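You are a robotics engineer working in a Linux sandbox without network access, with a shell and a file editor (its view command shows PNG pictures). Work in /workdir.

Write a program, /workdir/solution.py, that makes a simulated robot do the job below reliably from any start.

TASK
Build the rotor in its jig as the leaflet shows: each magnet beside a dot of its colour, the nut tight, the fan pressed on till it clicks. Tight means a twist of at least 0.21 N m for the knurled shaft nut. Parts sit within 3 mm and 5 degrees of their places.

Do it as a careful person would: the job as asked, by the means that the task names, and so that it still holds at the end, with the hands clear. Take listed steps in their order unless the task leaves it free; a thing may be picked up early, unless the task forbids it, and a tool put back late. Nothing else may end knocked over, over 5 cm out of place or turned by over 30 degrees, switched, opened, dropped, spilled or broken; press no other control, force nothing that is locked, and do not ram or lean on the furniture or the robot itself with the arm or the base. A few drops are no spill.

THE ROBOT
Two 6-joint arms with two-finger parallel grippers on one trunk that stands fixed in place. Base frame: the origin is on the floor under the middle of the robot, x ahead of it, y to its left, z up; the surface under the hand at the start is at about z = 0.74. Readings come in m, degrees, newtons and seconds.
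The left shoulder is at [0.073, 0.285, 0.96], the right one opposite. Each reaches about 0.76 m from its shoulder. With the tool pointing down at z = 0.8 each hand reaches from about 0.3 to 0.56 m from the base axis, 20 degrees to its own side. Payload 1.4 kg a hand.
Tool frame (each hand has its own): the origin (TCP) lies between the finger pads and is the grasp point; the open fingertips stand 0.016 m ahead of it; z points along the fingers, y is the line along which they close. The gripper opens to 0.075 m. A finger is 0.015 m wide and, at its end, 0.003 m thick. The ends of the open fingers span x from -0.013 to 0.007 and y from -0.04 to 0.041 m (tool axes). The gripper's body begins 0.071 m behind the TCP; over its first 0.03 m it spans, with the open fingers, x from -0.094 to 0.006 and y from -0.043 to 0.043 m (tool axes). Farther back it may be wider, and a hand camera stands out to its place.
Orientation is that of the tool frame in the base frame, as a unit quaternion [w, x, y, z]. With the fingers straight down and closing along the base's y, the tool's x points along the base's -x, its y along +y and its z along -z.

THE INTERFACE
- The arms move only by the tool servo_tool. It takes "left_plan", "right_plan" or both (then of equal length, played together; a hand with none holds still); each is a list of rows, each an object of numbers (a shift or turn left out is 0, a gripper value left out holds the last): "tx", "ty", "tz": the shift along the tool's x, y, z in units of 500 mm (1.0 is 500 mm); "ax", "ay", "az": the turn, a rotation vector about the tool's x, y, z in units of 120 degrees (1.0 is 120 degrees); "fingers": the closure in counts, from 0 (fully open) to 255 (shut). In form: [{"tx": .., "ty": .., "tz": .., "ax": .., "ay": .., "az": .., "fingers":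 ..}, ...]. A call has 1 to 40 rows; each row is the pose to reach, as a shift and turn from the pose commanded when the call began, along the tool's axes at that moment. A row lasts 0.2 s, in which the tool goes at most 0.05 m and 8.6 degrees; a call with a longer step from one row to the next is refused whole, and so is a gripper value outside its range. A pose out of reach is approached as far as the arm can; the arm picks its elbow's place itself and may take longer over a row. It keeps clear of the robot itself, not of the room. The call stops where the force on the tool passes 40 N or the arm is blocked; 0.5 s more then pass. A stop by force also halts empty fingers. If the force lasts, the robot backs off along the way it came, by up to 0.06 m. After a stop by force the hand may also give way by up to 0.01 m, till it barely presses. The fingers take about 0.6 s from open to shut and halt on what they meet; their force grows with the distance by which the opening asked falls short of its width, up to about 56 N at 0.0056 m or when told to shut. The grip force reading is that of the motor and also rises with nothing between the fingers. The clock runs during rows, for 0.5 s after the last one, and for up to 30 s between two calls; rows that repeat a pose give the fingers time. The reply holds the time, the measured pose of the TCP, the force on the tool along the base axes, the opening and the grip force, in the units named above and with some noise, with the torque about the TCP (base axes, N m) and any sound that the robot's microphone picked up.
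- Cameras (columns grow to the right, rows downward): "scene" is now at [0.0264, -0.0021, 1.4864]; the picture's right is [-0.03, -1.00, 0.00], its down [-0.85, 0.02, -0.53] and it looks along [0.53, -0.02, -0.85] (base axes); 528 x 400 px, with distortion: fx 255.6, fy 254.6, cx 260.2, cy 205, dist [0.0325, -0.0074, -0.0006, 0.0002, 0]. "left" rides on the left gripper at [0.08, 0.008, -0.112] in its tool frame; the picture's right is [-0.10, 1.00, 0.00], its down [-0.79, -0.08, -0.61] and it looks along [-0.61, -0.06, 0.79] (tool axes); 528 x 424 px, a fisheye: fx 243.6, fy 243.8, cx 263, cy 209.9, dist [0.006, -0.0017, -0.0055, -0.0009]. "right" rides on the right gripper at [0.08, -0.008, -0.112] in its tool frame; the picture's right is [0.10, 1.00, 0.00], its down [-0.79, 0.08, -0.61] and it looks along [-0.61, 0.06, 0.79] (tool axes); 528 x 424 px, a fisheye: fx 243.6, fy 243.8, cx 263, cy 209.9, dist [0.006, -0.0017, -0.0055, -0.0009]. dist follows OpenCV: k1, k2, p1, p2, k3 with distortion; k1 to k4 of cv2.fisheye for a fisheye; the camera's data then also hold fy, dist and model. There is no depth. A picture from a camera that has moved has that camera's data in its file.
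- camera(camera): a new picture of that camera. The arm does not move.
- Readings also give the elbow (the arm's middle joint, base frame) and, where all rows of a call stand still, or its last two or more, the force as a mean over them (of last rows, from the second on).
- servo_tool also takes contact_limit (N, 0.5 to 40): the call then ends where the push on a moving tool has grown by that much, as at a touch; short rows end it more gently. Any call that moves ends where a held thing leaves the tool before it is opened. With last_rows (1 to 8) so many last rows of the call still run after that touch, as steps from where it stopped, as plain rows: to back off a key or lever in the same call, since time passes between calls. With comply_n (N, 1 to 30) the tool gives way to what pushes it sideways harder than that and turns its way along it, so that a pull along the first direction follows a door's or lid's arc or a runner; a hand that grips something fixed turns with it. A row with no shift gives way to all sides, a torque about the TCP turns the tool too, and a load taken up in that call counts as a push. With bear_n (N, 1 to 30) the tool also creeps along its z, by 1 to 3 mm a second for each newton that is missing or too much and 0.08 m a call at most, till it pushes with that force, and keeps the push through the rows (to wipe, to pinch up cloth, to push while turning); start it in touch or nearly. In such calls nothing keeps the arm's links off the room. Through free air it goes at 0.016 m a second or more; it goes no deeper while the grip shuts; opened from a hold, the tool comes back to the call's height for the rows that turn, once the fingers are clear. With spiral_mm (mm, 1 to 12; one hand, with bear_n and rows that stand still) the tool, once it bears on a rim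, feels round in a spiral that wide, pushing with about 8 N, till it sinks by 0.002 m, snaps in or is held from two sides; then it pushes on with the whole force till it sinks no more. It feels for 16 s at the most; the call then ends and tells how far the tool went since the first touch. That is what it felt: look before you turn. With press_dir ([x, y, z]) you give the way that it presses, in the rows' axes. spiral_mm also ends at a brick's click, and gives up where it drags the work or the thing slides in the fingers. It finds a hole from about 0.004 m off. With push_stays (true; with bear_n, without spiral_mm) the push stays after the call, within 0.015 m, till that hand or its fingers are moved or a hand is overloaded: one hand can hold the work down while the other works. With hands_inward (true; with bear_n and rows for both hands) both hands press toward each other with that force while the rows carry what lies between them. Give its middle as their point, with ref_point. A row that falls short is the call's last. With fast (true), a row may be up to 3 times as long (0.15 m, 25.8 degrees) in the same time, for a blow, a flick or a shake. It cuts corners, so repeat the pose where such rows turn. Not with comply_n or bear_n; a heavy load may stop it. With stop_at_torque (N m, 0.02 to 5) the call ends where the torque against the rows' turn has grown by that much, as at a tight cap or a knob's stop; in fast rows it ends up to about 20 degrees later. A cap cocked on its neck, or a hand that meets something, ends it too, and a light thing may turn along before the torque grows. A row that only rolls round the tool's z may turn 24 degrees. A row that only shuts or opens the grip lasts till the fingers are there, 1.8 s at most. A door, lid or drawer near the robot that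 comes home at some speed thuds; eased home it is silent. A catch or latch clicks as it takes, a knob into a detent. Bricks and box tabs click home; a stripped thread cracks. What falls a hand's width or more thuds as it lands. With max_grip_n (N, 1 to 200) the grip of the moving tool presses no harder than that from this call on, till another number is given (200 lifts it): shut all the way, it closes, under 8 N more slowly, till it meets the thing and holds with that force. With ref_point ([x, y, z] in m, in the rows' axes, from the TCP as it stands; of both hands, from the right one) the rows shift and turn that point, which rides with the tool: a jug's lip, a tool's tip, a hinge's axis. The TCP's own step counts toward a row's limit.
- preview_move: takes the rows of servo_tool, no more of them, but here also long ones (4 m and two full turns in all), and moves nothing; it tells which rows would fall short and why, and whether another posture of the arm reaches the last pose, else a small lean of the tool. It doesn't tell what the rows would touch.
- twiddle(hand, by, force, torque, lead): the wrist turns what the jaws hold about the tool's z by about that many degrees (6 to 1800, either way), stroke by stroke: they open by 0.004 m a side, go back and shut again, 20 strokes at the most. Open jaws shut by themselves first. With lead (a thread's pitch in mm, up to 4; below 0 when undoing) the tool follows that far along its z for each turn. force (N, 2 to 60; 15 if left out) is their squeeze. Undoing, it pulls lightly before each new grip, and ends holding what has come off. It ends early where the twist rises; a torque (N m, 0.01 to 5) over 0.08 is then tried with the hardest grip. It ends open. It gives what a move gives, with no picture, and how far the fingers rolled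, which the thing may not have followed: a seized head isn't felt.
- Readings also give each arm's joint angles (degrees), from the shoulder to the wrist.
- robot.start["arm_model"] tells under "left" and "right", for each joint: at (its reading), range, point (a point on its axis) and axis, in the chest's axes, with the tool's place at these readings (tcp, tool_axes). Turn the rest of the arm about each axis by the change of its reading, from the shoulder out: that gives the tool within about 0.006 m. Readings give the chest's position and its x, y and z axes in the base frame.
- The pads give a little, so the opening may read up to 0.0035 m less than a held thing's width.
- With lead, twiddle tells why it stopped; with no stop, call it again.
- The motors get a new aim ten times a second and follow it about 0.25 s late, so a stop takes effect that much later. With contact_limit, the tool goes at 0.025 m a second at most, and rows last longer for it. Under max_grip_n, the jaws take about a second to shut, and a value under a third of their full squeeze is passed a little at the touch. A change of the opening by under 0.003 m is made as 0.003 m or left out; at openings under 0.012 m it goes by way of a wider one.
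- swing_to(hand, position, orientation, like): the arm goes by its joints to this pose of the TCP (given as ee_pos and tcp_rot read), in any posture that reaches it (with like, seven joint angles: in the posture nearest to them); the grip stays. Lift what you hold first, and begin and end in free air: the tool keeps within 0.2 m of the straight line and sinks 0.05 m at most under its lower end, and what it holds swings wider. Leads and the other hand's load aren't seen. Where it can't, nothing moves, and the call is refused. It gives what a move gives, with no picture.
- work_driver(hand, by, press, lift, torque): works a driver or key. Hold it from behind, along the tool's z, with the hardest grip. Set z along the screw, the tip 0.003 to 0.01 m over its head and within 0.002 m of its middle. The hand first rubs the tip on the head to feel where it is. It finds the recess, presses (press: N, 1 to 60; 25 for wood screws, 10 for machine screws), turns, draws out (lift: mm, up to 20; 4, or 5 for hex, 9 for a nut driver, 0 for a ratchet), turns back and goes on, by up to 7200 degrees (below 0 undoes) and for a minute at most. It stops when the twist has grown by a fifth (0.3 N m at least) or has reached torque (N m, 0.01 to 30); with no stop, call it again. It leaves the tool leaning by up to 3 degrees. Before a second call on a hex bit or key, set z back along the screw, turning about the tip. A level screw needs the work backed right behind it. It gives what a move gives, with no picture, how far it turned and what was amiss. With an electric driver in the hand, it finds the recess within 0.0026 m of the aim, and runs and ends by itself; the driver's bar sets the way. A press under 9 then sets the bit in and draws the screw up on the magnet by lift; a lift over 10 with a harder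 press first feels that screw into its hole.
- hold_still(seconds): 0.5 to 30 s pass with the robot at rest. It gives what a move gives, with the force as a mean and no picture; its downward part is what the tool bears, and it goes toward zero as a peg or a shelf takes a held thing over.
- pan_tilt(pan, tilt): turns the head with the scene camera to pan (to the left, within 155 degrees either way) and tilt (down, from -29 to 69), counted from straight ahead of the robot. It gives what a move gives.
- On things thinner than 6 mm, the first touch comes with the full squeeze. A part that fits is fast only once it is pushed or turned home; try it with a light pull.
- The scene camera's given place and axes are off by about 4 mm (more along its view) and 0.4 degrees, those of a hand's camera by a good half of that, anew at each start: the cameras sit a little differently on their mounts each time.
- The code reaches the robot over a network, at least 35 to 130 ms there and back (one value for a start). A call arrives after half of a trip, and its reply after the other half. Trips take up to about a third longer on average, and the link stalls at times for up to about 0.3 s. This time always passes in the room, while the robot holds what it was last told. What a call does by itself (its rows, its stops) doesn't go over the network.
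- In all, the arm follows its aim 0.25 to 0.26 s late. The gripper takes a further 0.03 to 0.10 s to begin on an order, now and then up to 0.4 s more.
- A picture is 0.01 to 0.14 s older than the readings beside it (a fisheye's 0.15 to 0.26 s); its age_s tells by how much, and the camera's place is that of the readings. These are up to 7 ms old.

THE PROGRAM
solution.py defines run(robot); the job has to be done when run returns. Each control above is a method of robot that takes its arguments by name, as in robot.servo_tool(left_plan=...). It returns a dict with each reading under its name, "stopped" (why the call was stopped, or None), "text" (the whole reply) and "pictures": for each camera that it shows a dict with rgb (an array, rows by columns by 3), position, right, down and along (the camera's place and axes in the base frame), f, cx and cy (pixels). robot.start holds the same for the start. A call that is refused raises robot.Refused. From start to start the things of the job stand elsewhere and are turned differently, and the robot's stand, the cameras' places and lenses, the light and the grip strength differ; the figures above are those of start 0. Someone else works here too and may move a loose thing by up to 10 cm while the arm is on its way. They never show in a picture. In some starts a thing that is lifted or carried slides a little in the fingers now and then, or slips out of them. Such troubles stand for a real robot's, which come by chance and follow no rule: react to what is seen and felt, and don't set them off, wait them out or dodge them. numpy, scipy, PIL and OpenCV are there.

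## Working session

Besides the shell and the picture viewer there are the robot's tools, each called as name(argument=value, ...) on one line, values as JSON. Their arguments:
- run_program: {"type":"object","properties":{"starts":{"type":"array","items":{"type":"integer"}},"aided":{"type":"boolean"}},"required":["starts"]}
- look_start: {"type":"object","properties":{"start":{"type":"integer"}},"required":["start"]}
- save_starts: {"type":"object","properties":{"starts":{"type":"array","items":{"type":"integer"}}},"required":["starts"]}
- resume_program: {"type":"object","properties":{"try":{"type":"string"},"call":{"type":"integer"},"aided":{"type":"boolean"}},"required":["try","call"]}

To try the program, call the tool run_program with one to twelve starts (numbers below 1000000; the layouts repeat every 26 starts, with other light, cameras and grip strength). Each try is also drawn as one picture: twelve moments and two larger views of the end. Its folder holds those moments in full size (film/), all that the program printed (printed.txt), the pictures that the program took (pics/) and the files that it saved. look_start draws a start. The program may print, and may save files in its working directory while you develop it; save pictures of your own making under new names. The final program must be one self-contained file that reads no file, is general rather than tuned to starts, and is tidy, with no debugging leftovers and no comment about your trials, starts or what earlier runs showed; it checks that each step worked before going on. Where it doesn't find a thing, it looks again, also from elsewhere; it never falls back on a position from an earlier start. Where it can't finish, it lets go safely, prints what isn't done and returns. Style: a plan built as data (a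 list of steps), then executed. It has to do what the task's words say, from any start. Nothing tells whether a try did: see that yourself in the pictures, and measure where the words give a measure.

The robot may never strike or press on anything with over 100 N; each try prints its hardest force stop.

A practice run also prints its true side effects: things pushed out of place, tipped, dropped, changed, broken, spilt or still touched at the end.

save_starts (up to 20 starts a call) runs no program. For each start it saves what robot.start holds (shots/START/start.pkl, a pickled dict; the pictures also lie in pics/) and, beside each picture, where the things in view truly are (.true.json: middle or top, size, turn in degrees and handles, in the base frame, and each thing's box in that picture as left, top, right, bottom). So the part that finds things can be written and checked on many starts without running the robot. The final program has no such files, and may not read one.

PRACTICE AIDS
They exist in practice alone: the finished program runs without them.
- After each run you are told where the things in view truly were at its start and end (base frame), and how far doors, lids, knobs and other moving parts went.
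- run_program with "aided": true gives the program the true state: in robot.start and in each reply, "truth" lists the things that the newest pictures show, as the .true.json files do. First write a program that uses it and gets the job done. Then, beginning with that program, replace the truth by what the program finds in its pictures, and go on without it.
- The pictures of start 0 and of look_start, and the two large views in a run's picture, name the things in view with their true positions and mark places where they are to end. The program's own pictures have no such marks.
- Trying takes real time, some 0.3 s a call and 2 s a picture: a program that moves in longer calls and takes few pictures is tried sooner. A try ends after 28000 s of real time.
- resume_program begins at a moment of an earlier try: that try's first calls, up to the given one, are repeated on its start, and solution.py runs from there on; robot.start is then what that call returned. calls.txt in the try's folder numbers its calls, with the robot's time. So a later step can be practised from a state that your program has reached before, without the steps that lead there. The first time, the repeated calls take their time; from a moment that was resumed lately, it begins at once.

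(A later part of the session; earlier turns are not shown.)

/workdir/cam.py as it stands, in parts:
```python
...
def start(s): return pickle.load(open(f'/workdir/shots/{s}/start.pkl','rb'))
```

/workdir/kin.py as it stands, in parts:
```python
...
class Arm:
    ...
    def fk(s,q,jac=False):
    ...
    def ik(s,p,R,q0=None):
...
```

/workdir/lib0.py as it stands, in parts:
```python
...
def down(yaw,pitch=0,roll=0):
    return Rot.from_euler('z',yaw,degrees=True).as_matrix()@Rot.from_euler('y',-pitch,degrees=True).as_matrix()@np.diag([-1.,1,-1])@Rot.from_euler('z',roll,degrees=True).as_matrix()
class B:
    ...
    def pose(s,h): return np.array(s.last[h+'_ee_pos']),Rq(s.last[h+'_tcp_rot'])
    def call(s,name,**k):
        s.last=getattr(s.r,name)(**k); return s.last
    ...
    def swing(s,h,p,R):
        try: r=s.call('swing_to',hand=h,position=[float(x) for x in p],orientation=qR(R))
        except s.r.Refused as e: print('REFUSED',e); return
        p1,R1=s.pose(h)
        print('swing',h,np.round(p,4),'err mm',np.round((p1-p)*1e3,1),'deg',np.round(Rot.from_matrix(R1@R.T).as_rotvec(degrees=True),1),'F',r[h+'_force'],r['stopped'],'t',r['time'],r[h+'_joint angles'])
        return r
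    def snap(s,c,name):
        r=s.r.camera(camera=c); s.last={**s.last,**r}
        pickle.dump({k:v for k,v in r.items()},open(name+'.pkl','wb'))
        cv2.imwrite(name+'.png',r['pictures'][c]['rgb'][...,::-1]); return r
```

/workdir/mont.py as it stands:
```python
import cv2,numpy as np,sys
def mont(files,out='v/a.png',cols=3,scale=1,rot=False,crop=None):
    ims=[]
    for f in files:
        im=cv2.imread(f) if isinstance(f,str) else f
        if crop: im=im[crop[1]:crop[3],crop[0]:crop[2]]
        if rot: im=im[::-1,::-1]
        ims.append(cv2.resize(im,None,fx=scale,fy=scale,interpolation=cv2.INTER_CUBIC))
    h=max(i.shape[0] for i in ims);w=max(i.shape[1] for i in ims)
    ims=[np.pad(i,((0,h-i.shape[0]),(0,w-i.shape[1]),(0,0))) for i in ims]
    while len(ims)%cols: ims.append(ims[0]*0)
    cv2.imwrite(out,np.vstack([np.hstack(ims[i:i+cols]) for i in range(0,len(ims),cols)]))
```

View /workdir/v/a.png

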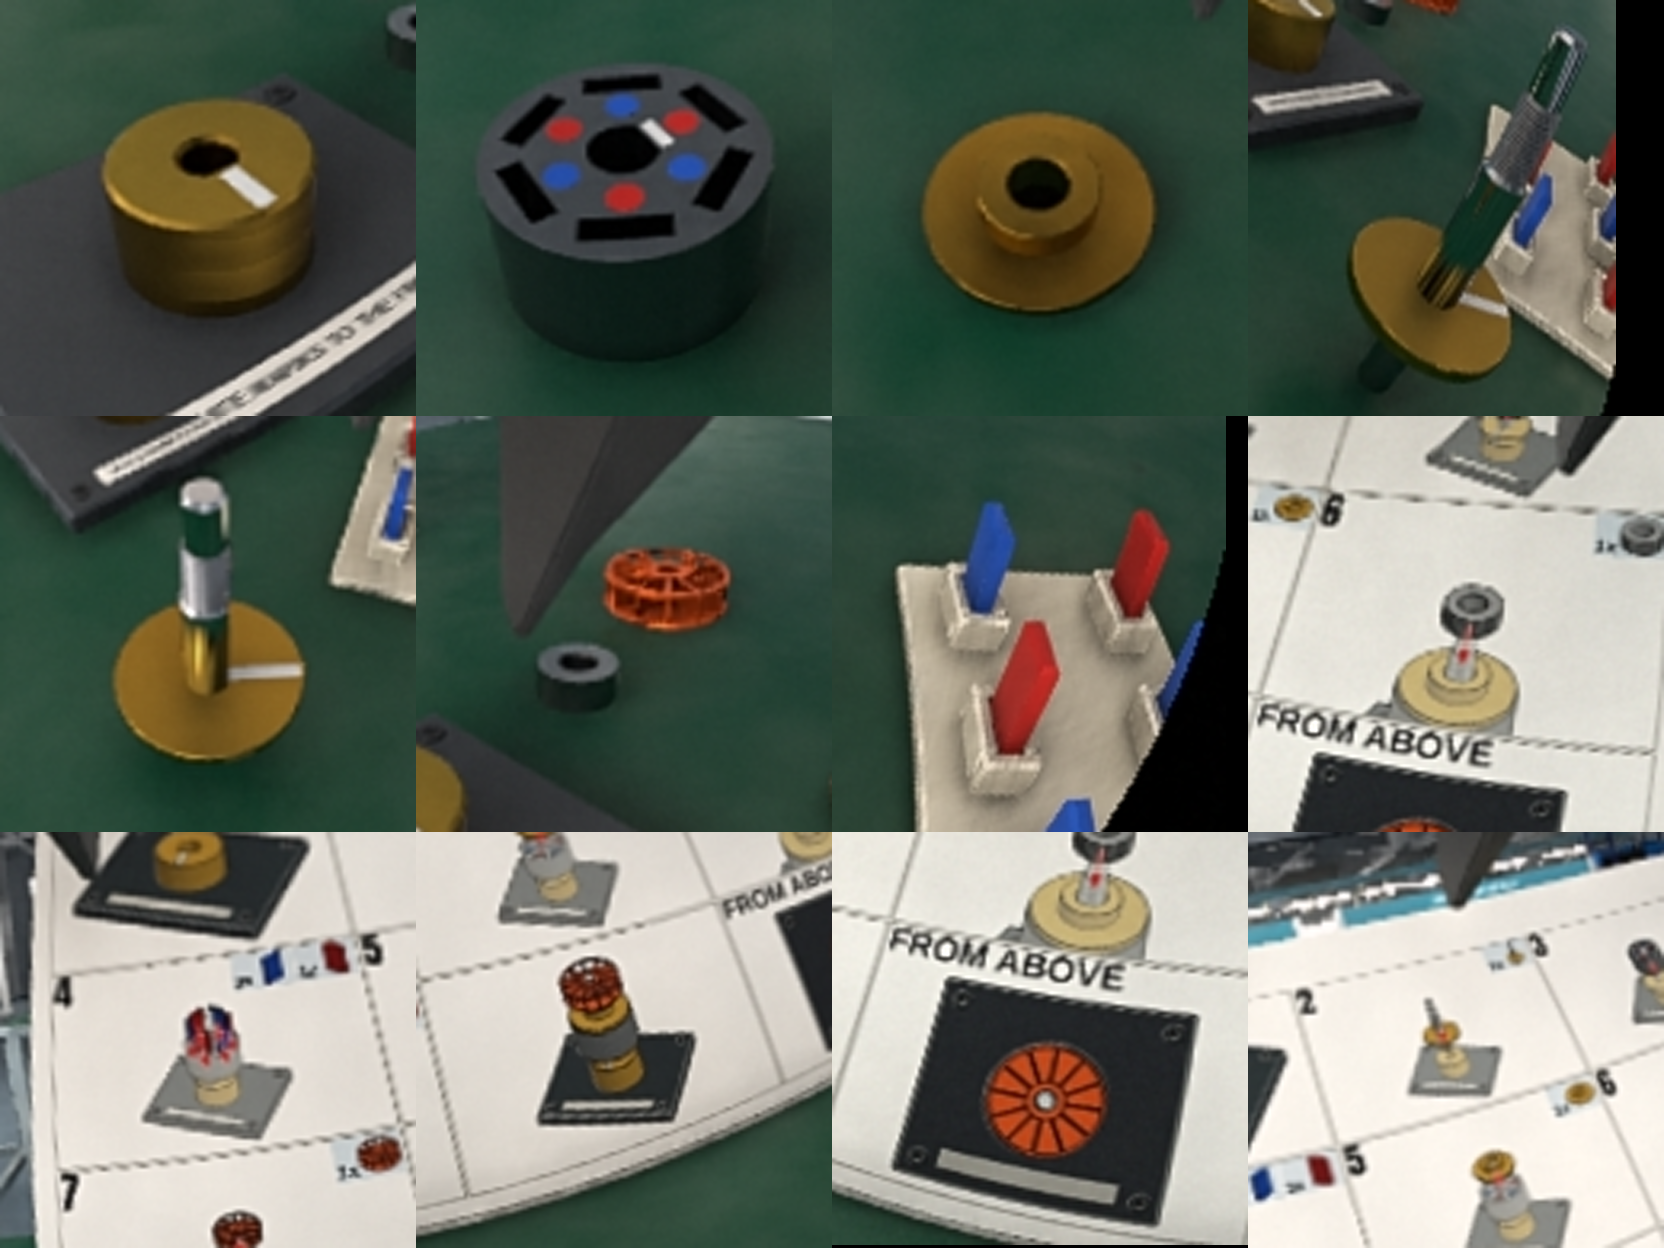

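View /workdir/runs/004_start6/film.png

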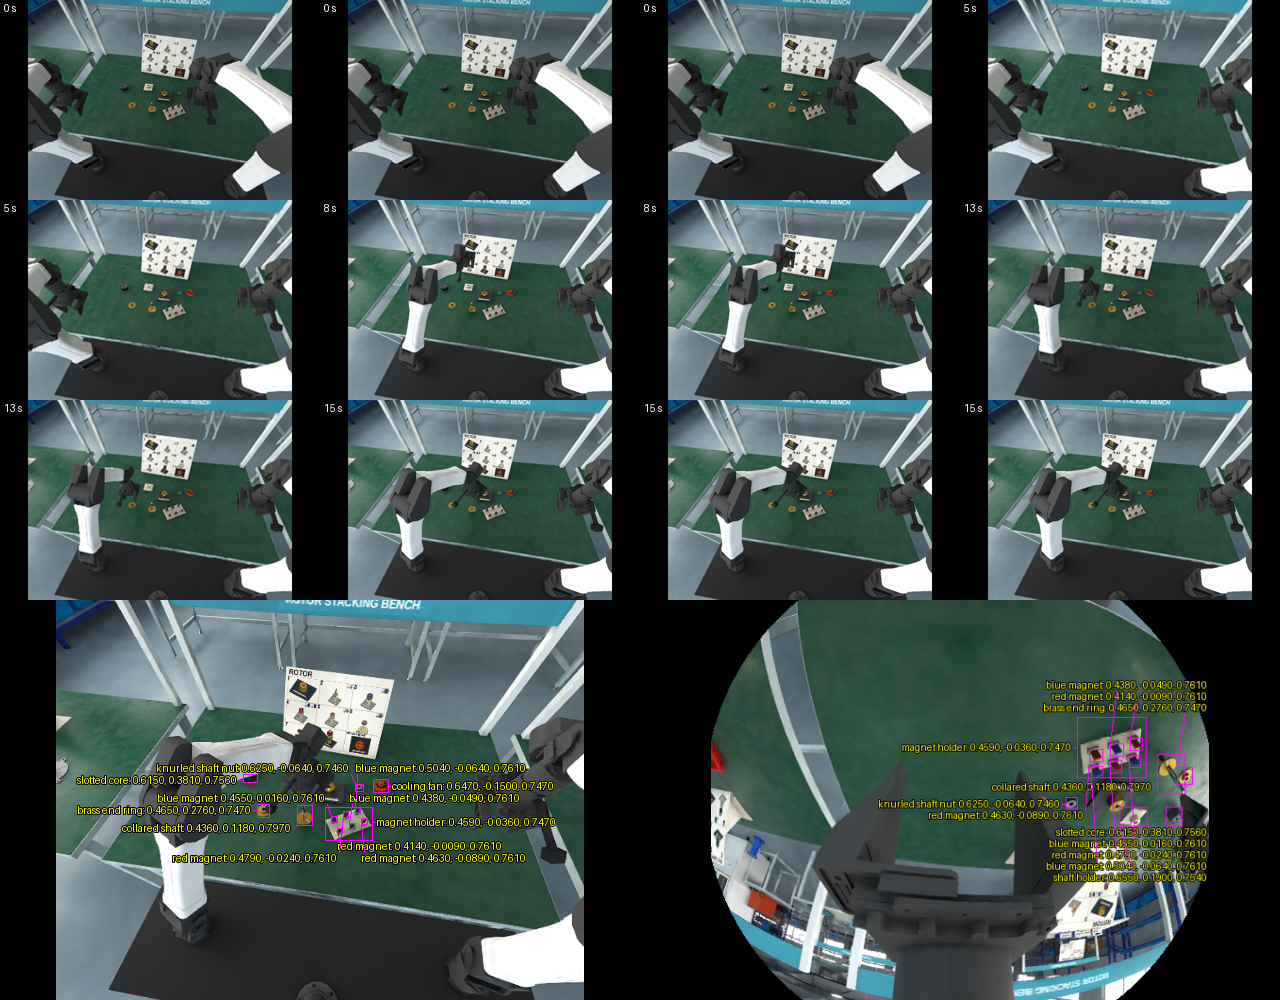

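```bash
cd /workdir; cat lib0.py > solution.py; sed -n '3,/^def down/p' kin.py | head -n -1 >> solution.py; cat >> solution.py <<'E'
def run(robot):
    b=B(robot); rng=np.random.default_rng(0); log=[]
    b.swing('left',(0.3,0.4,0.95),down(0,10))
    h='right'; A=Arm(robot.start['arm_model'][h])
    for p,R in [(np.array([0.53,0.02,0.9]),down(34,35)),(np.array([0.42,-0.2,0.88]),down(-10,20))]:
        b.swing(h,p,R)
        qc,_=A.ik(p,R); q0=qc.copy()
        log.append((qc.copy(),dict(b.last),'swing'))
        def go(qn,n=1,tag=''):
            nonlocal qc
            p0,R0=A.fk(qc);p1,R1=A.fk(qn)
            dp,dr=R0.T@(p1-p0),Rot.from_matrix(R0.T@R1).as_rotvec()
            rows=b.rows(dp,dr)
            if len(rows)<n: rows=b.rows(dp,dr,n=n)
            r=b.call('servo_tool',right_plan=rows); qc=qn.copy()
            log.append((qc.copy(),{k:v for k,v in r.items() if k not in('pictures','truth')},tag))
        for k in range(3):
            r=b.call('hold_still',seconds=1.0); log.append((qc.copy(),dict(r),'hold'))
        # slow triangle on all joints
        amp=np.radians([1.2,1.2,1.2,2.5,2.5,2.5])
        for s in list(np.linspace(0,1,9)[1:])+list(np.linspace(1,-1,17)[1:])+list(np.linspace(-1,0,9)[1:]):
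            go(q0+amp*s,tag='tri')
        for i in range(60):
            go(q0+amp*rng.uniform(-1,1,6)*1.3,n=int(rng.choice([1,3])),tag='rnd')
            if i%10==0:
                r=b.call('hold_still',seconds=1.0); log.append((qc.copy(),dict(r),'hold'))
    pickle.dump((robot.start['arm_model'],log),open('fric.pkl','wb'))
    # gripper from the side
    b.swing('right',(0.42,-0.08,1.0),down(0,0))
    b.swing('left',(0.42,0.02,0.99),down(-90,35))
    b.snap('left','g0')
    b.swing('right',(0.42,-0.08,1.0),down(60,0))
    b.snap('left','g1');b.snap('scene','g2')
    b.swing('right',(0.42,-0.10,1.0),down(0,35))
    b.snap('left','g3')
E
```

```text
(no output)
```

run_program(starts=[6])

```text
start 6: the program ran to its end; ended at 213 s after 213 calls; force stops 0; side effects: none; picture: runs/005_start6/film.png
truly, at the start (base frame, m): collared shaft middle [0.436, 0.118, 0.797], turned -36.0 degrees; slotted core middle [0.615, 0.381, 0.756], turned 30.0 degrees; brass end ring middle [0.465, 0.276, 0.747], turned 83.0 degrees; red magnet middle [0.414, -0.009, 0.761], turned -58.0 degrees; blue magnet middle [0.438, -0.049, 0.761], turned -58.0 degrees; red magnet middle [0.463, -0.089, 0.761], turned -58.0 degrees; blue magnet middle [0.455, 0.016, 0.761], turned -58.0 degrees; red magnet middle [0.479, -0.024, 0.761], turned -58.0 degrees; blue magnet middle [0.504, -0.064, 0.761], turned -58.0 degrees; knurled shaft nut middle [0.625, -0.064, 0.746], turned -44.0 degrees; cooling fan middle [0.647, -0.15, 0.747], turned 35.0 degrees; magnet holder middle [0.459, -0.036, 0.747], turned -58.0 degrees
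truly, at the end (base frame, m): collared shaft middle [0.436, 0.118, 0.797], turned -36.0 degrees; slotted core middle [0.615, 0.381, 0.756], turned 30.0 degrees; brass end ring middle [0.465, 0.276, 0.747], turned 83.0 degrees; red magnet middle [0.414, -0.009, 0.761], turned -58.0 degrees; blue magnet middle [0.438, -0.049, 0.761], turned -58.0 degrees; red magnet middle [0.463, -0.089, 0.761], turned -58.0 degrees; blue magnet middle [0.455, 0.016, 0.761], turned -58.0 degrees; red magnet middle [0.479, -0.024, 0.761], turned -58.0 degrees; blue magnet middle [0.504, -0.064, 0.761], turned -58.0 degrees; knurled shaft nut middle [0.625, -0.064, 0.746], turned -44.0 degrees; cooling fan middle [0.647, -0.15, 0.747], turned 35.0 degrees; magnet holder middle [0.459, -0.036, 0.747], turned -58.0 degrees; shaft holder middle [0.655, 0.19, 0.754], turned -90.0 degrees
swing left [0.3  0.4  0.95] err mm [-5.8  0.7  0.3] deg [ 0.1  1.9 -1.7] F [1.4, -0.6, 0.1] None t 1.0 [-21.4, -1.6, 0.0, 112.0, 61.9, 86.9, -22.9]
swing right [0.53 0.02 0.9 ] err mm [-11.3  -4.   -2.7] deg [-0.   3.2 -1.4] F [-2.2, -1.7, -0.5] None t 2.1 [34.2, 47.3, 0.0, 59.9, 40.5, 89.5, 2.3]
swing right [ 0.42 -0.2   0.88] err mm [-1.   0.5 -0.9] deg [-0.2  0.4  1.6] F [1.0, 0.5, -1.2] None t 107.0 [16.7, 18.1, 0.0, 106.6, 37.6, 98.4, 23.7]
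REFUSED it found no way there; nothing moved
swing left [0.42 0.02 0.99] err mm [2.1 1.  1. ] deg [ 0.2 -0.5  1.5] F [-1.9, 1.8, -1.5] None t 211.5 [31.5, 28.1, 0.0, 69.1, 61.8, 61.6, -51.8]
REFUSED it found no way there; nothing moved
swing right [ 0.42 -0.1   1.  ] err mm [ 3.9  3.2 -2. ] deg [ 0.9 -0.3  1. ] F [1.1, 1.3, -1.5] None t 213.0 [33.3, 11.5, 0.0, 91.4, 45.8, 107.4, 27.7]
```

```bash
cd /workdir; cat > anf.py <<'E'
from kin import *
from lib0 import Rq
import matplotlib; matplotlib.use('Agg'); import matplotlib.pyplot as plt
m,log=pickle.load(open('runs/005_start6/fric.pkl','rb'))
A=Arm(m['right'])
QC=np.degrees([l[0] for l in log]);Q=np.array([np.array(l[1]['right_joint angles'])[[0,1,3,4,5,6]] for l in log])
fig,ax=plt.subplots(6,1,figsize=(16,14))
for j in range(6):
    n=len(log)//2
    o=np.r_[np.full(n,QC[0,j]),np.full(n,QC[n,j])]
    ax[j].plot(QC[:,j]-o,'.-');ax[j].plot(Q[:,j]-o,'.-');ax[j].plot(QC[:,j]-Q[:,j],'k-',lw=.7);ax[j].grid()
plt.tight_layout();plt.savefig('v/a.png')
E
python3 anf.py; python3 -c "
from mont import *
d='runs/005_start6/'
mont([d+n+'.png' for n in ['g0','g2','g3']],out='v/b.png')"
```

```text
Traceback (most recent call last):
  File "/workdir/anf.py", line 3, in <module>
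    import matplotlib; matplotlib.use('Agg'); import matplotlib.pyplot as plt
    ^^^^^^^^^^^^^^^^^
ModuleNotFoundError: No module named 'matplotlib'
```

View /workdir/v/b.png

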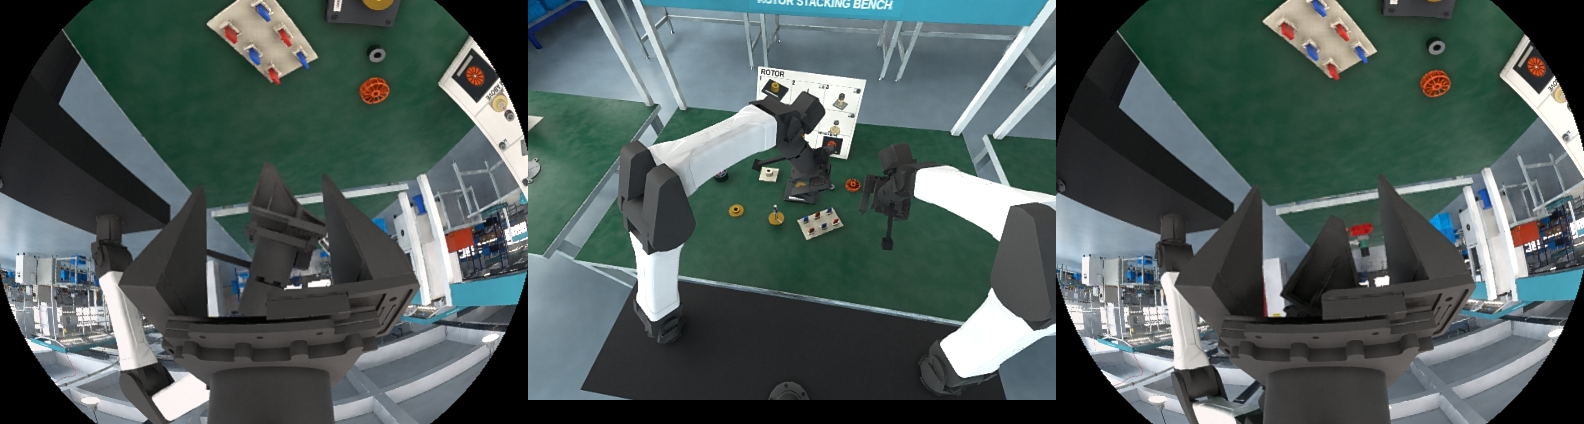

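```bash
cd /workdir; cat > plot.py <<'E'
import cv2,numpy as np
COL=[(200,60,0),(0,120,255),(0,0,0),(0,160,0),(160,0,160),(0,0,220)]
def panel(series,w=1500,h=200,title='',xs=None,line=True):
    im=np.full((h,w,3),255,np.uint8)
    al=np.concatenate([np.asarray(s,float) for s in series]);lo,hi=np.nanmin(al),np.nanmax(al);hi+=1e-9
    X=[np.arange(len(s)) if xs is None else np.asarray(xs) for s in series]
    x0,x1=min(x.min() for x in X),max(x.max() for x in X)
    Y=lambda v:int(h-8-(v-lo)/(hi-lo)*(h-16))
    st=10**np.floor(np.log10((hi-lo)/2)); st*= 2 if (hi-lo)/st>10 else 1
    for v in np.arange(np.ceil(lo/st)*st,hi,st):
        cv2.line(im,(40,Y(v)),(w,Y(v)),(215,215,215),1);cv2.putText(im,'%.3g'%round(v,9),(0,Y(v)+4),0,.38,(0,0,0))
    for k,(s,x) in enumerate(zip(series,X)):
        P=[(int(45+(a-x0)/(x1-x0+1e-12)*(w-55)),Y(v)) for a,v in zip(x,s) if np.isfinite(v)]
        if line: cv2.polylines(im,[np.array(P)],False,COL[k%6],1,cv2.LINE_AA)
        for p in P: cv2.circle(im,p,2,COL[k%6],-1)
    cv2.putText(im,title+('' if xs is None else ' x:%.3g..%.3g'%(x0,x1)),(50,14),0,.45,(0,0,200))
    return im
def save(ps,out='v/a.png',cols=1): cv2.imwrite(out,np.vstack([np.hstack(ps[i:i+cols]) for i in range(0,len(ps),cols)]))
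E
cat > anf.py <<'E'
from kin import *
from plot import *
m,log=pickle.load(open('runs/005_start6/fric.pkl','rb'))
A=Arm(m['right'])
QC=np.degrees([l[0] for l in log]);Q=np.array([np.array(l[1]['right_joint angles'])[[0,1,3,4,5,6]] for l in log])
ps=[]
for j in range(6):
    n=len(log)//2
    o=np.r_[np.full(n,QC[0,j]),np.full(n,QC[n,j])]
    ps.append(panel([QC[:,j]-o,Q[:,j]-o,QC[:,j]-Q[:,j]]))
save(ps)
E
python3 anf.py; pip list 2>/dev/null; which gcc g++
```

```text
which: no gcc in (/usr/local/sbin:/usr/local/bin:/usr/sbin:/usr/bin:/sbin:/bin)
which: no g++ in (/usr/local/sbin:/usr/local/bin:/usr/sbin:/usr/bin:/sbin:/bin)
```

View /workdir/v/a.png

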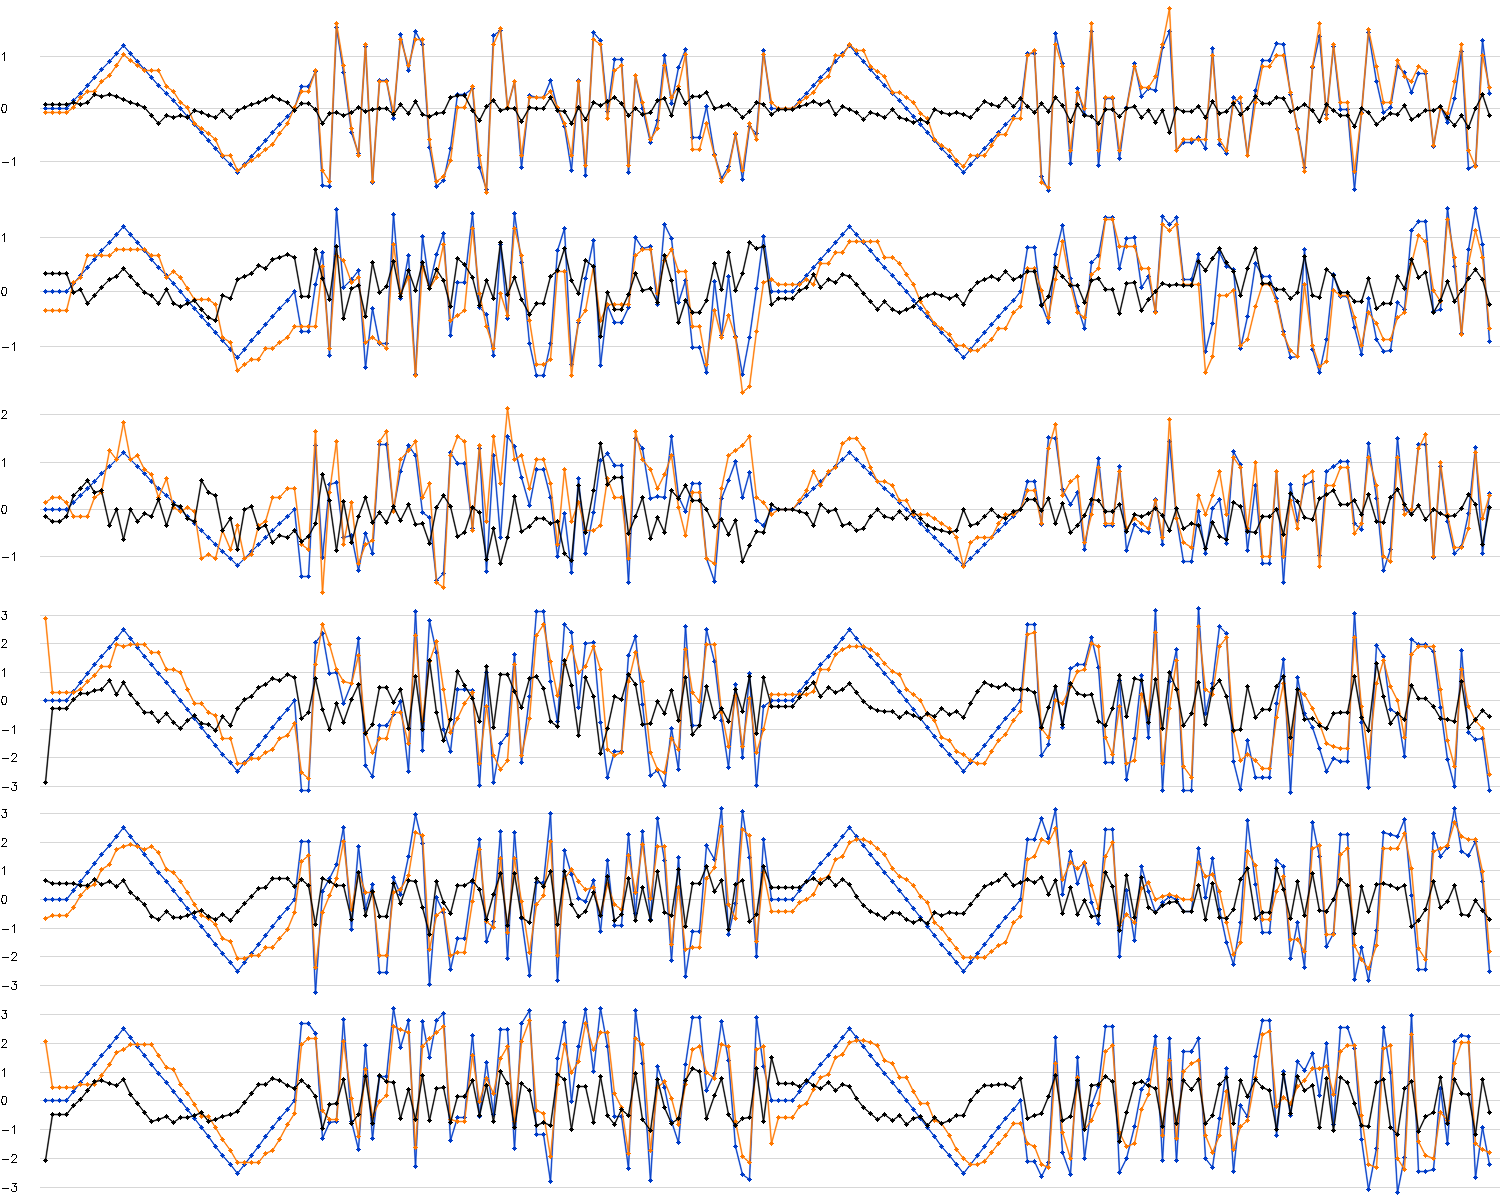

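```bash
cd /workdir; cat > anf2.py <<'E'
from kin import *
from plot import *
m,log=pickle.load(open('runs/005_start6/fric.pkl','rb'))
A=Arm(m['right'])
PC=np.array([A.fk(l[0])[0] for l in log])*1e3;P=np.array([l[1]['right_ee_pos'] for l in log])*1e3
T=np.array([l[1]['time'] for l in log]);F=np.array([l[1]['right_force'] for l in log])
ps=[]
n=len(log)//2
for j in range(3):
    o=np.r_[np.full(n,PC[0,j]),np.full(n,PC[n,j])]
    ps.append(panel([PC[:,j]-o,P[:,j]-o]))
    ps.append(panel([np.clip(P[:,j]-PC[:,j],-6,6)],h=120))
ps.append(panel([F[:,0],F[:,1],F[:,2]]))
save(ps)
print(np.round(np.diff(T),2)[:110])
E
python3 anf2.py
```

```text
[1.7 1.6 1.6 0.8 0.8 0.8 0.8 0.9 0.7 1.1 0.8 0.8 0.8 0.8 0.8 0.9 0.8 0.8
 0.8 0.8 0.9 1.  0.9 0.8 0.8 0.8 0.8 0.8 0.8 0.8 0.9 0.8 0.8 0.8 0.8 1.2
 1.7 1.2 0.8 0.8 1.2 1.  1.  1.2 1.3 0.8 1.2 1.6 1.2 0.8 0.8 1.2 1.2 0.8
 1.2 0.9 1.2 0.8 1.6 1.2 1.3 1.3 0.8 0.8 0.8 1.2 1.4 1.2 1.3 1.6 0.8 1.
 0.9 0.8 0.9 1.3 0.8 0.8 1.2 0.8 1.6 1.3 1.2 1.2 0.8 0.9 0.8 1.3 1.2 1.
 0.8 1.7 0.8 1.2 1.5 0.8 1.3 1.2 0.8 1.  0.9 1.3 1.6 1.6 1.6 0.9 0.8 0.9
 0.8 0.8]
```

View /workdir/v/a.png

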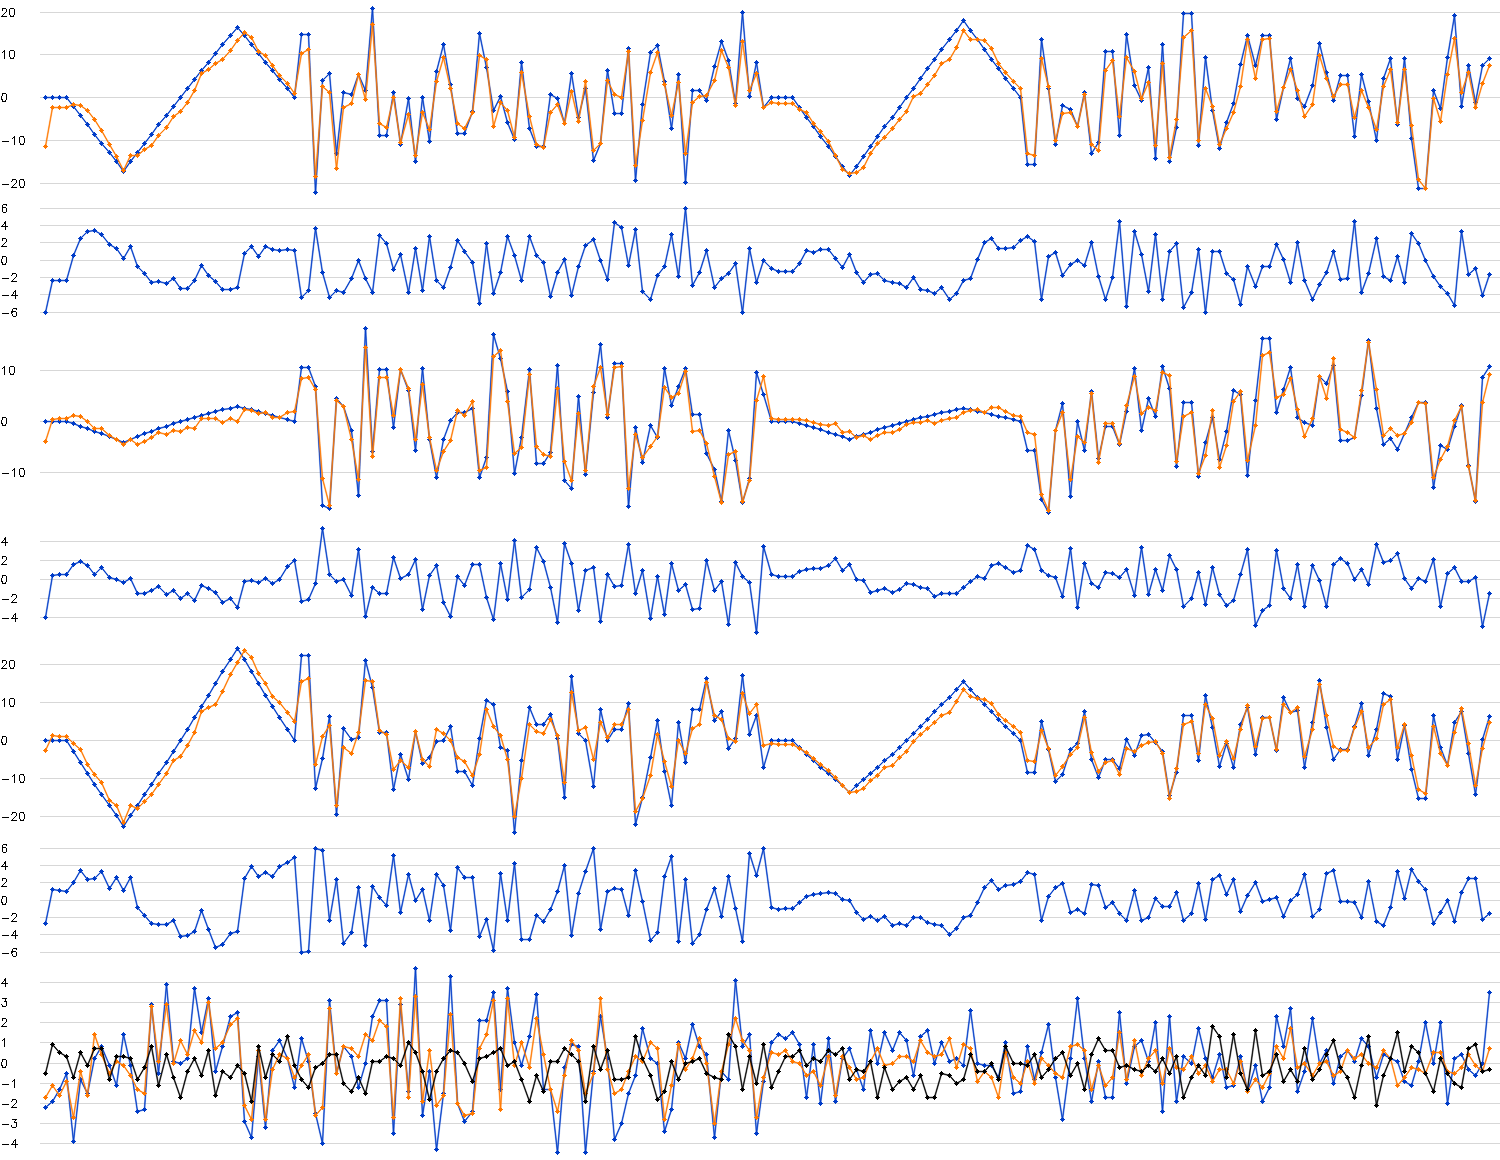

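```bash
cd /workdir; cat > anf3.py <<'E'
from kin import *
np.set_printoptions(linewidth=200,precision=2,suppress=True,floatmode='fixed')
m,log=pickle.load(open('runs/005_start6/fric.pkl','rb'))
A=Arm(m['right'])
QC=np.degrees([l[0] for l in log]);Q=np.array([np.array(l[1]['right_joint angles'])[[0,1,3,4,5,6]] for l in log])
for i in range(1,37):
    l=log[i]; p,R,J,_=A.fk(np.radians(Q[i]),True)
    tau=J.T@np.r_[l[1]['right_force'],l[1]['right_torque']]
    print(i,QC[i,:4]-QC[0,:4],Q[i,:4]-QC[0,:4],tau, (p-l[1]['right_ee_pos'])*1e3)
E
python3 anf3.py
```

```text
1 [0.00 0.00 0.00 0.00] [-0.08 -0.33  0.25  0.28] [ 0.11 -0.35  0.22  0.41 -0.05 -0.00] [ 0.23 -0.38 -0.03]
2 [0.00 0.00 0.00 0.00] [-0.08 -0.33  0.25  0.28] [-0.33 -0.13  0.32  0.42  0.04  0.01] [ 0.23 -0.48  0.07]
3 [0.00 0.00 0.00 0.00] [-0.08 -0.33  0.15  0.28] [-0.26 -0.07  0.15  0.21  0.05  0.00] [ 0.57 -0.25  0.78]
4 [0.15 0.15 0.15 0.31] [ 0.02  0.17 -0.15  0.28] [ 0.01  0.67  1.37  1.12 -0.04  0.01] [ 0.30 -0.34 -0.25]
5 [0.30 0.30 0.30 0.62] [ 0.22  0.27 -0.15  0.38] [ 0.13 -0.26 -0.01  0.10 -0.08 -0.03] [-0.41  0.32  0.11]
6 [0.45 0.45 0.45 0.94] [ 0.32  0.67 -0.15  0.68] [-0.27  0.18  0.54  0.47  0.06 -0.01] [-0.51  0.40 -0.32]
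7 [0.60 0.60 0.60 1.25] [0.32 0.67 0.25 0.88] [ 0.66 -0.46 -0.49 -0.30 -0.21 -0.01] [-0.40  0.15 -0.38]
8 [0.75 0.75 0.75 1.56] [0.52 0.67 0.35 1.18] [-0.03 -0.46 -0.48 -0.28 -0.02 -0.02] [ 0.46 -0.25  0.54]
9 [0.90 0.90 0.90 1.87] [0.62 0.67 1.25 1.18] [-0.13  0.39  0.30  0.09  0.03 -0.08] [ 0.16 -0.40 -0.13]
10 [1.05 1.05 1.05 2.19] [0.82 0.77 1.05 1.98] [ 0.41 -0.13  0.08  0.14 -0.12  0.01] [ 0.41 -0.34  0.30]
11 [1.20 1.20 1.20 2.50] [1.02 0.77 1.85 1.88] [-0.48 -0.24 -0.37 -0.26  0.12 -0.04] [0.16 0.16 0.06]
12 [1.05 1.05 1.05 2.19] [0.92 0.77 1.05 1.98] [-0.24 -0.07  0.04  0.08  0.09 -0.03] [-0.13  0.07  0.31]
13 [0.90 0.90 0.90 1.87] [0.82 0.77 1.15 1.98] [ 0.16  0.61  0.93  0.66 -0.01 -0.01] [-0.01  0.26  0.52]
14 [0.75 0.75 0.75 1.56] [0.72 0.77 0.85 1.98] [ 0.02  0.34  0.78  0.67 -0.03  0.03] [ 0.06 -0.04  0.38]
15 [0.60 0.60 0.60 1.25] [0.72 0.67 0.75 1.68] [ 0.36 -0.70 -1.24 -0.95 -0.11  0.05] [ 0.56 -0.17  0.58]
16 [0.45 0.45 0.45 0.94] [0.72 0.67 0.25 1.68] [0.16 0.68 0.52 0.24 0.00 0.03] [-0.03  0.39  0.76]
17 [0.30 0.30 0.30 0.62] [0.42 0.27 0.65 1.08] [ 0.05 -0.55 -1.34 -1.14  0.02  0.04] [-0.25  0.20  0.28]
18 [0.15 0.15 0.15 0.31] [0.32 0.37 0.05 1.08] [-0.03  0.39  0.24  0.06  0.01 -0.00] [-0.41  0.05 -0.34]
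19 [0.00 0.00 0.00 0.00] [ 0.12  0.27 -0.05  0.98] [ 0.50  0.94  0.50  0.08 -0.13  0.03] [ 0.19 -0.35  0.28]
20 [-0.15 -0.15 -0.15 -0.31] [0.02 0.07 0.05 0.38] [ 0.07  0.23  0.08 -0.01 -0.01  0.05] [-0.11 -0.09 -0.40]
21 [-0.30 -0.30 -0.30 -0.62] [-0.28 -0.13 -0.05 -0.12] [-0.45 -0.31 -0.98 -0.87  0.17 -0.03] [ 0.20 -0.11 -0.39]
22 [-0.45 -0.45 -0.45 -0.94] [-0.38 -0.13 -1.05 -0.12] [ 0.01  0.26 -0.18 -0.31 -0.00 -0.02] [-0.14  0.05  0.44]
23 [-0.60 -0.60 -0.60 -1.25] [-0.48 -0.13 -0.95 -0.42] [ 0.36 -0.54 -1.20 -1.00 -0.10  0.07] [-0.13 -0.13 -0.52]
24 [-0.75 -0.75 -0.75 -1.56] [-0.58 -0.23 -1.05 -0.52] [ 0.44  0.88  0.56  0.15 -0.12  0.05] [-0.29 -0.15  0.37]
25 [-0.90 -0.90 -0.90 -1.88] [-0.88 -0.83 -0.45 -1.32] [ 0.17  0.18 -0.12 -0.21 -0.03  0.05] [ 0.61 -0.36  0.44]
26 [-1.05 -1.05 -1.05 -2.19] [-0.88 -0.93 -0.85 -1.32] [ 0.18  0.32 -0.35 -0.51 -0.04  0.00] [ 0.01 -0.16 -0.33]
27 [-1.20 -1.20 -1.20 -2.50] [-1.18 -1.43 -0.35 -2.22] [ 0.25 -0.02 -0.65 -0.64 -0.06  0.02] [ 0.09  0.09 -0.12]
28 [-1.05 -1.05 -1.05 -2.19] [-1.08 -1.33 -1.05 -2.22] [-0.06  0.42  0.98  0.83  0.03 -0.03] [-0.17 -0.02  0.42]
29 [-0.90 -0.90 -0.90 -1.88] [-0.98 -1.23 -0.95 -2.02] [-0.19  1.17  1.65  1.15  0.05  0.03] [-0.36  0.13  0.07]
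30 [-0.75 -0.75 -0.75 -1.56] [-0.88 -1.23 -0.35 -2.02] [ 0.22 -0.48 -0.43 -0.23 -0.04 -0.04] [0.33 0.19 0.41]
31 [-0.60 -0.60 -0.60 -1.25] [-0.78 -1.03 -0.25 -1.82] [-0.31  0.52  1.15  0.94  0.04  0.00] [-0.06 -0.32  0.01]
32 [-0.45 -0.45 -0.45 -0.94] [-0.68 -1.03  0.25 -1.72] [-0.30 -0.29 -0.27 -0.17  0.04 -0.04] [-0.24  0.17  0.03]
33 [-0.30 -0.30 -0.30 -0.62] [-0.48 -0.93  0.25 -1.32] [-0.11 -0.14 -0.33 -0.29  0.01 -0.05] [-0.19  0.47  0.08]
34 [-0.15 -0.15 -0.15 -0.31] [-0.28 -0.83  0.45 -1.22] [ 0.05 -0.77 -0.57 -0.24 -0.04 -0.00] [-0.10  0.10  0.16]
35 [0.00 0.00 0.00 0.00] [ 0.02 -0.63  0.45 -0.82] [ 0.10  0.09  0.32  0.28 -0.06 -0.02] [-0.20  0.12 -0.12]
36 [ 0.43 -0.72 -1.43 -3.14] [ 0.32 -0.63 -0.75 -2.52] [-0.40  0.45  0.13 -0.06  0.09 -0.06] [ 0.01 -0.19  0.21]
```

```bash
cd /workdir; cat lib0.py > solution.py; sed -n '3,/^def down/p' kin.py | head -n -1 >> solution.py; cat >> solution.py <<'E'
def run(robot):
    b=B(robot); rng=np.random.default_rng(0); log=[]
    b.swing('left',(0.3,0.4,0.95),down(0,10))
    h='right'; A=Arm(robot.start['arm_model'][h])
    p0=np.array([0.53,0.02,0.88]);R0=down(34,35)
    b.swing(h,p0,R0); pc=p0.copy();Rc=R0.copy()
    def go(poses,tag,**k):
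        nonlocal pc,Rc
        rows=[]
        for p,R in poses:
            rows+=b.rows(Rc.T@(p-pc),Rot.from_matrix(Rc.T@R).as_rotvec(),n=1)
        r=b.call('servo_tool',right_plan=rows,**k); pc,Rc=poses[-1][0].copy(),poses[-1][1].copy()
        pm,Rm=b.pose(h)
        log.append((tag,pc.copy(),Rc.copy(),{k:v for k,v in r.items() if k not in('pictures','truth')}))
        return pm,Rm
    def err(p,R):
        pm,Rm=b.pose(h); return np.round((pm-p)*1e3,1).tolist(),np.round(Rot.from_matrix(Rm@R.T).as_rotvec(degrees=True),1).tolist()
    def tgt(): return p0+rng.uniform(-.012,.012,3),Rot.from_rotvec(rng.uniform(-2,2,3),degrees=True).as_matrix()@R0
    for i in range(3):
        p,R=tgt()
        for k in range(6):
            go([(p,R)],'A'); print('A',k,err(p,R))
    for i in range(4):
        p,R=tgt(); go([(p,R)]*15,'B'); print('B',err(p,R))
    for i in range(4):
        p,R=tgt(); go([(pc+(p-pc)*k/20,R) for k in range(1,21)],'E'); print('E',err(p,R))
    for amp,N,rep in ((1.5,12,1),(1.5,16,2),(2.5,30,1)):
      for i in range(5):
        p,R=tgt(); q,_=A.ik(p,R); a=np.radians([.4,.6,.6,1,1,1])*amp
        go([A.fk(q+a*(-1)**k*(1-k/N)) for k in range(N+1) for _ in range(rep)],'C'); print('C',amp,N,rep,err(p,R))
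    for i in range(4):
        p,R=tgt(); go([(p,R)]*2,'D')
        for k in range(8):
            pm,Rm=b.pose(h); go([(pc+0.7*(p-pm),R)],'D'); print('D',k,err(p,R)[0],np.round((pc-p)*1e3,1))
    pickle.dump((robot.start['arm_model'],log),open('fric.pkl','wb'))
E
```

```text
(no output)
```

run_program(starts=[6])

```text
start 6: the program crashed; ended at 103 s after 39 calls; force stops 0; side effects: none; picture: runs/006_start6/film.png
truly, at the start (base frame, m): collared shaft middle [0.436, 0.118, 0.797], turned -36.0 degrees; slotted core middle [0.615, 0.381, 0.756], turned 30.0 degrees; brass end ring middle [0.465, 0.276, 0.747], turned 83.0 degrees; red magnet middle [0.414, -0.009, 0.761], turned -58.0 degrees; blue magnet middle [0.438, -0.049, 0.761], turned -58.0 degrees; red magnet middle [0.463, -0.089, 0.761], turned -58.0 degrees; blue magnet middle [0.455, 0.016, 0.761], turned -58.0 degrees; red magnet middle [0.479, -0.024, 0.761], turned -58.0 degrees; blue magnet middle [0.504, -0.064, 0.761], turned -58.0 degrees; knurled shaft nut middle [0.625, -0.064, 0.746], turned -44.0 degrees; cooling fan middle [0.647, -0.15, 0.747], turned 35.0 degrees; magnet holder middle [0.459, -0.036, 0.747], turned -58.0 degrees
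truly, at the end (base frame, m): collared shaft middle [0.436, 0.118, 0.797], turned -36.0 degrees; slotted core middle [0.615, 0.381, 0.756], turned 30.0 degrees; brass end ring middle [0.465, 0.276, 0.747], turned 83.0 degrees; red magnet middle [0.414, -0.009, 0.761], turned -58.0 degrees; blue magnet middle [0.438, -0.049, 0.761], turned -58.0 degrees; red magnet middle [0.463, -0.089, 0.761], turned -58.0 degrees; blue magnet middle [0.455, 0.016, 0.761], turned -58.0 degrees; red magnet middle [0.479, -0.024, 0.761], turned -58.0 degrees; blue magnet middle [0.504, -0.064, 0.761], turned -58.0 degrees; knurled shaft nut middle [0.625, -0.064, 0.746], turned -44.0 degrees; cooling fan middle [0.647, -0.15, 0.747], turned 35.0 degrees; magnet holder middle [0.459, -0.036, 0.747], turned -58.0 degrees; shaft holder middle [0.655, 0.19, 0.754], turned -90.0 degrees; leaflet middle [0.907, 0.075, 0.873], turned -95.0 degrees
([1.6, 2.8, 1.9], [0.6, -0.5, -0.1])
A 2 ([1.7, 2.8, 1.9], [0.6, -0.5, -0.1])
A 3 ([1.7, 2.8, 1.9], [0.6, -0.5, -0.1])
A 4 ([1.8, 2.8, 1.9], [0.6, -0.5, -0.1])
A 5 ([1.6, 2.9, 2.2], [0.6, -0.5, -0.1])
A 0 ([-0.3, -3.4, -3.7], [-1.1, 0.2, 1.0])
A 1 ([-0.7, -2.5, -3.6], [-0.7, 0.4, 0.4])
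A 2 ([-0.7, -2.5, -3.5], [-0.7, 0.3, 0.4])
A 3 ([-0.7, -2.4, -3.3], [-0.7, 0.3, 0.4])
A 4 ([-0.7, -2.4, -3.2], [-0.7, 0.3, 0.4])
A 5 ([-0.7, -2.3, -3.1], [-0.6, 0.4, 0.4])
A 0 ([2.4, 3.6, 4.4], [0.9, -0.6, -0.5])
A 1 ([1.7, 2.0, 3.4], [0.7, -0.4, -0.4])
A 2 ([1.7, 2.0, 3.3], [0.7, -0.4, -0.4])
A 3 ([1.6, 1.9, 3.2], [0.7, -0.4, -0.4])
A 4 ([1.6, 1.9, 3.1], [0.7, -0.4, -0.4])
A 5 ([1.6, 1.8, 3.0], [0.7, -0.4, -0.4])
B ([-2.6, 0.6, -3.8], [-0.2, 0.9, 0.6])
B ([2.0, 0.4, -2.8], [-0.4, -0.6, 0.2])
B ([-1.8, 0.8, 2.0], [0.1, 0.1, 0.6])
B ([-0.8, 1.9, 2.8], [0.4, -0.4, 0.7])
E ([-1.8, -1.0, -4.3], [-0.6, 0.9, -0.6])
E ([0.6, 1.1, -4.8], [0.4, 0.1, 0.8])
E ([-1.4, -0.9, -3.5], [-0.6, 0.7, -0.5])
E ([-1.6, -0.6, 0.5], [-0.4, 0.1, -0.5])
C 1.5 12 1 ([0.9, 1.4, 1.5], [0.3, -0.2, 0.1])
C 1.5 12 1 ([-1.6, -1.0, -2.9], [-0.2, 0.3, -0.2])
C 1.5 12 1 ([1.4, 1.1, 1.8], [-0.0, -0.1, -0.3])
C 1.5 12 1 ([0.2, 0.7, 1.2], [-0.1, -0.2, 0.2])
C 1.5 12 1 ([-0.7, -2.4, -4.3], [-0.4, 0.5, -0.5])
C 1.5 16 2 ([-1.6, -1.0, -3.3], [-0.3, 0.5, 0.1])
C 1.5 16 2 ([2.0, 0.7, 3.3], [0.4, -0.6, -0.1])
C 1.5 16 2 ([0.9, 0.3, 0.6], [0.2, -0.1, -0.1])
C 1.5 16 2 ([1.0, 1.1, 3.0], [0.3, -0.5, -0.1])
C 1.5 16 2 ([1.6, -0.8, 0.1], [0.0, -0.0, -0.1])
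Traceback (most recent call last):
  File "solution.py", line 94, in run
    go([A.fk(q+a*(-1)**k*(1-k/N)) for k in range(N+1) for _ in range(rep)],'C'); print('C',amp,N,rep,err(p,R))
    ~~^^^^^^^^^^^^^^^^^^^^^^^^^^^^^^^^^^^^^^^^^^^^^^^^^^^^^^^^^^^^^^^^^^^^^^^^^
  File "solution.py", line 76, in go
    r=b.call('servo_tool',right_plan=rows,**k); pc,Rc=poses[-1][0].copy(),poses[-1][1].copy()
  File "solution.py", line 12, in call
    s.last=getattr(s.r,name)(**k); return s.last
           ~~~~~~~~~~~~~~~~~^^^^^
Refused: row 2 steps farther than a row can; nothing moved
```

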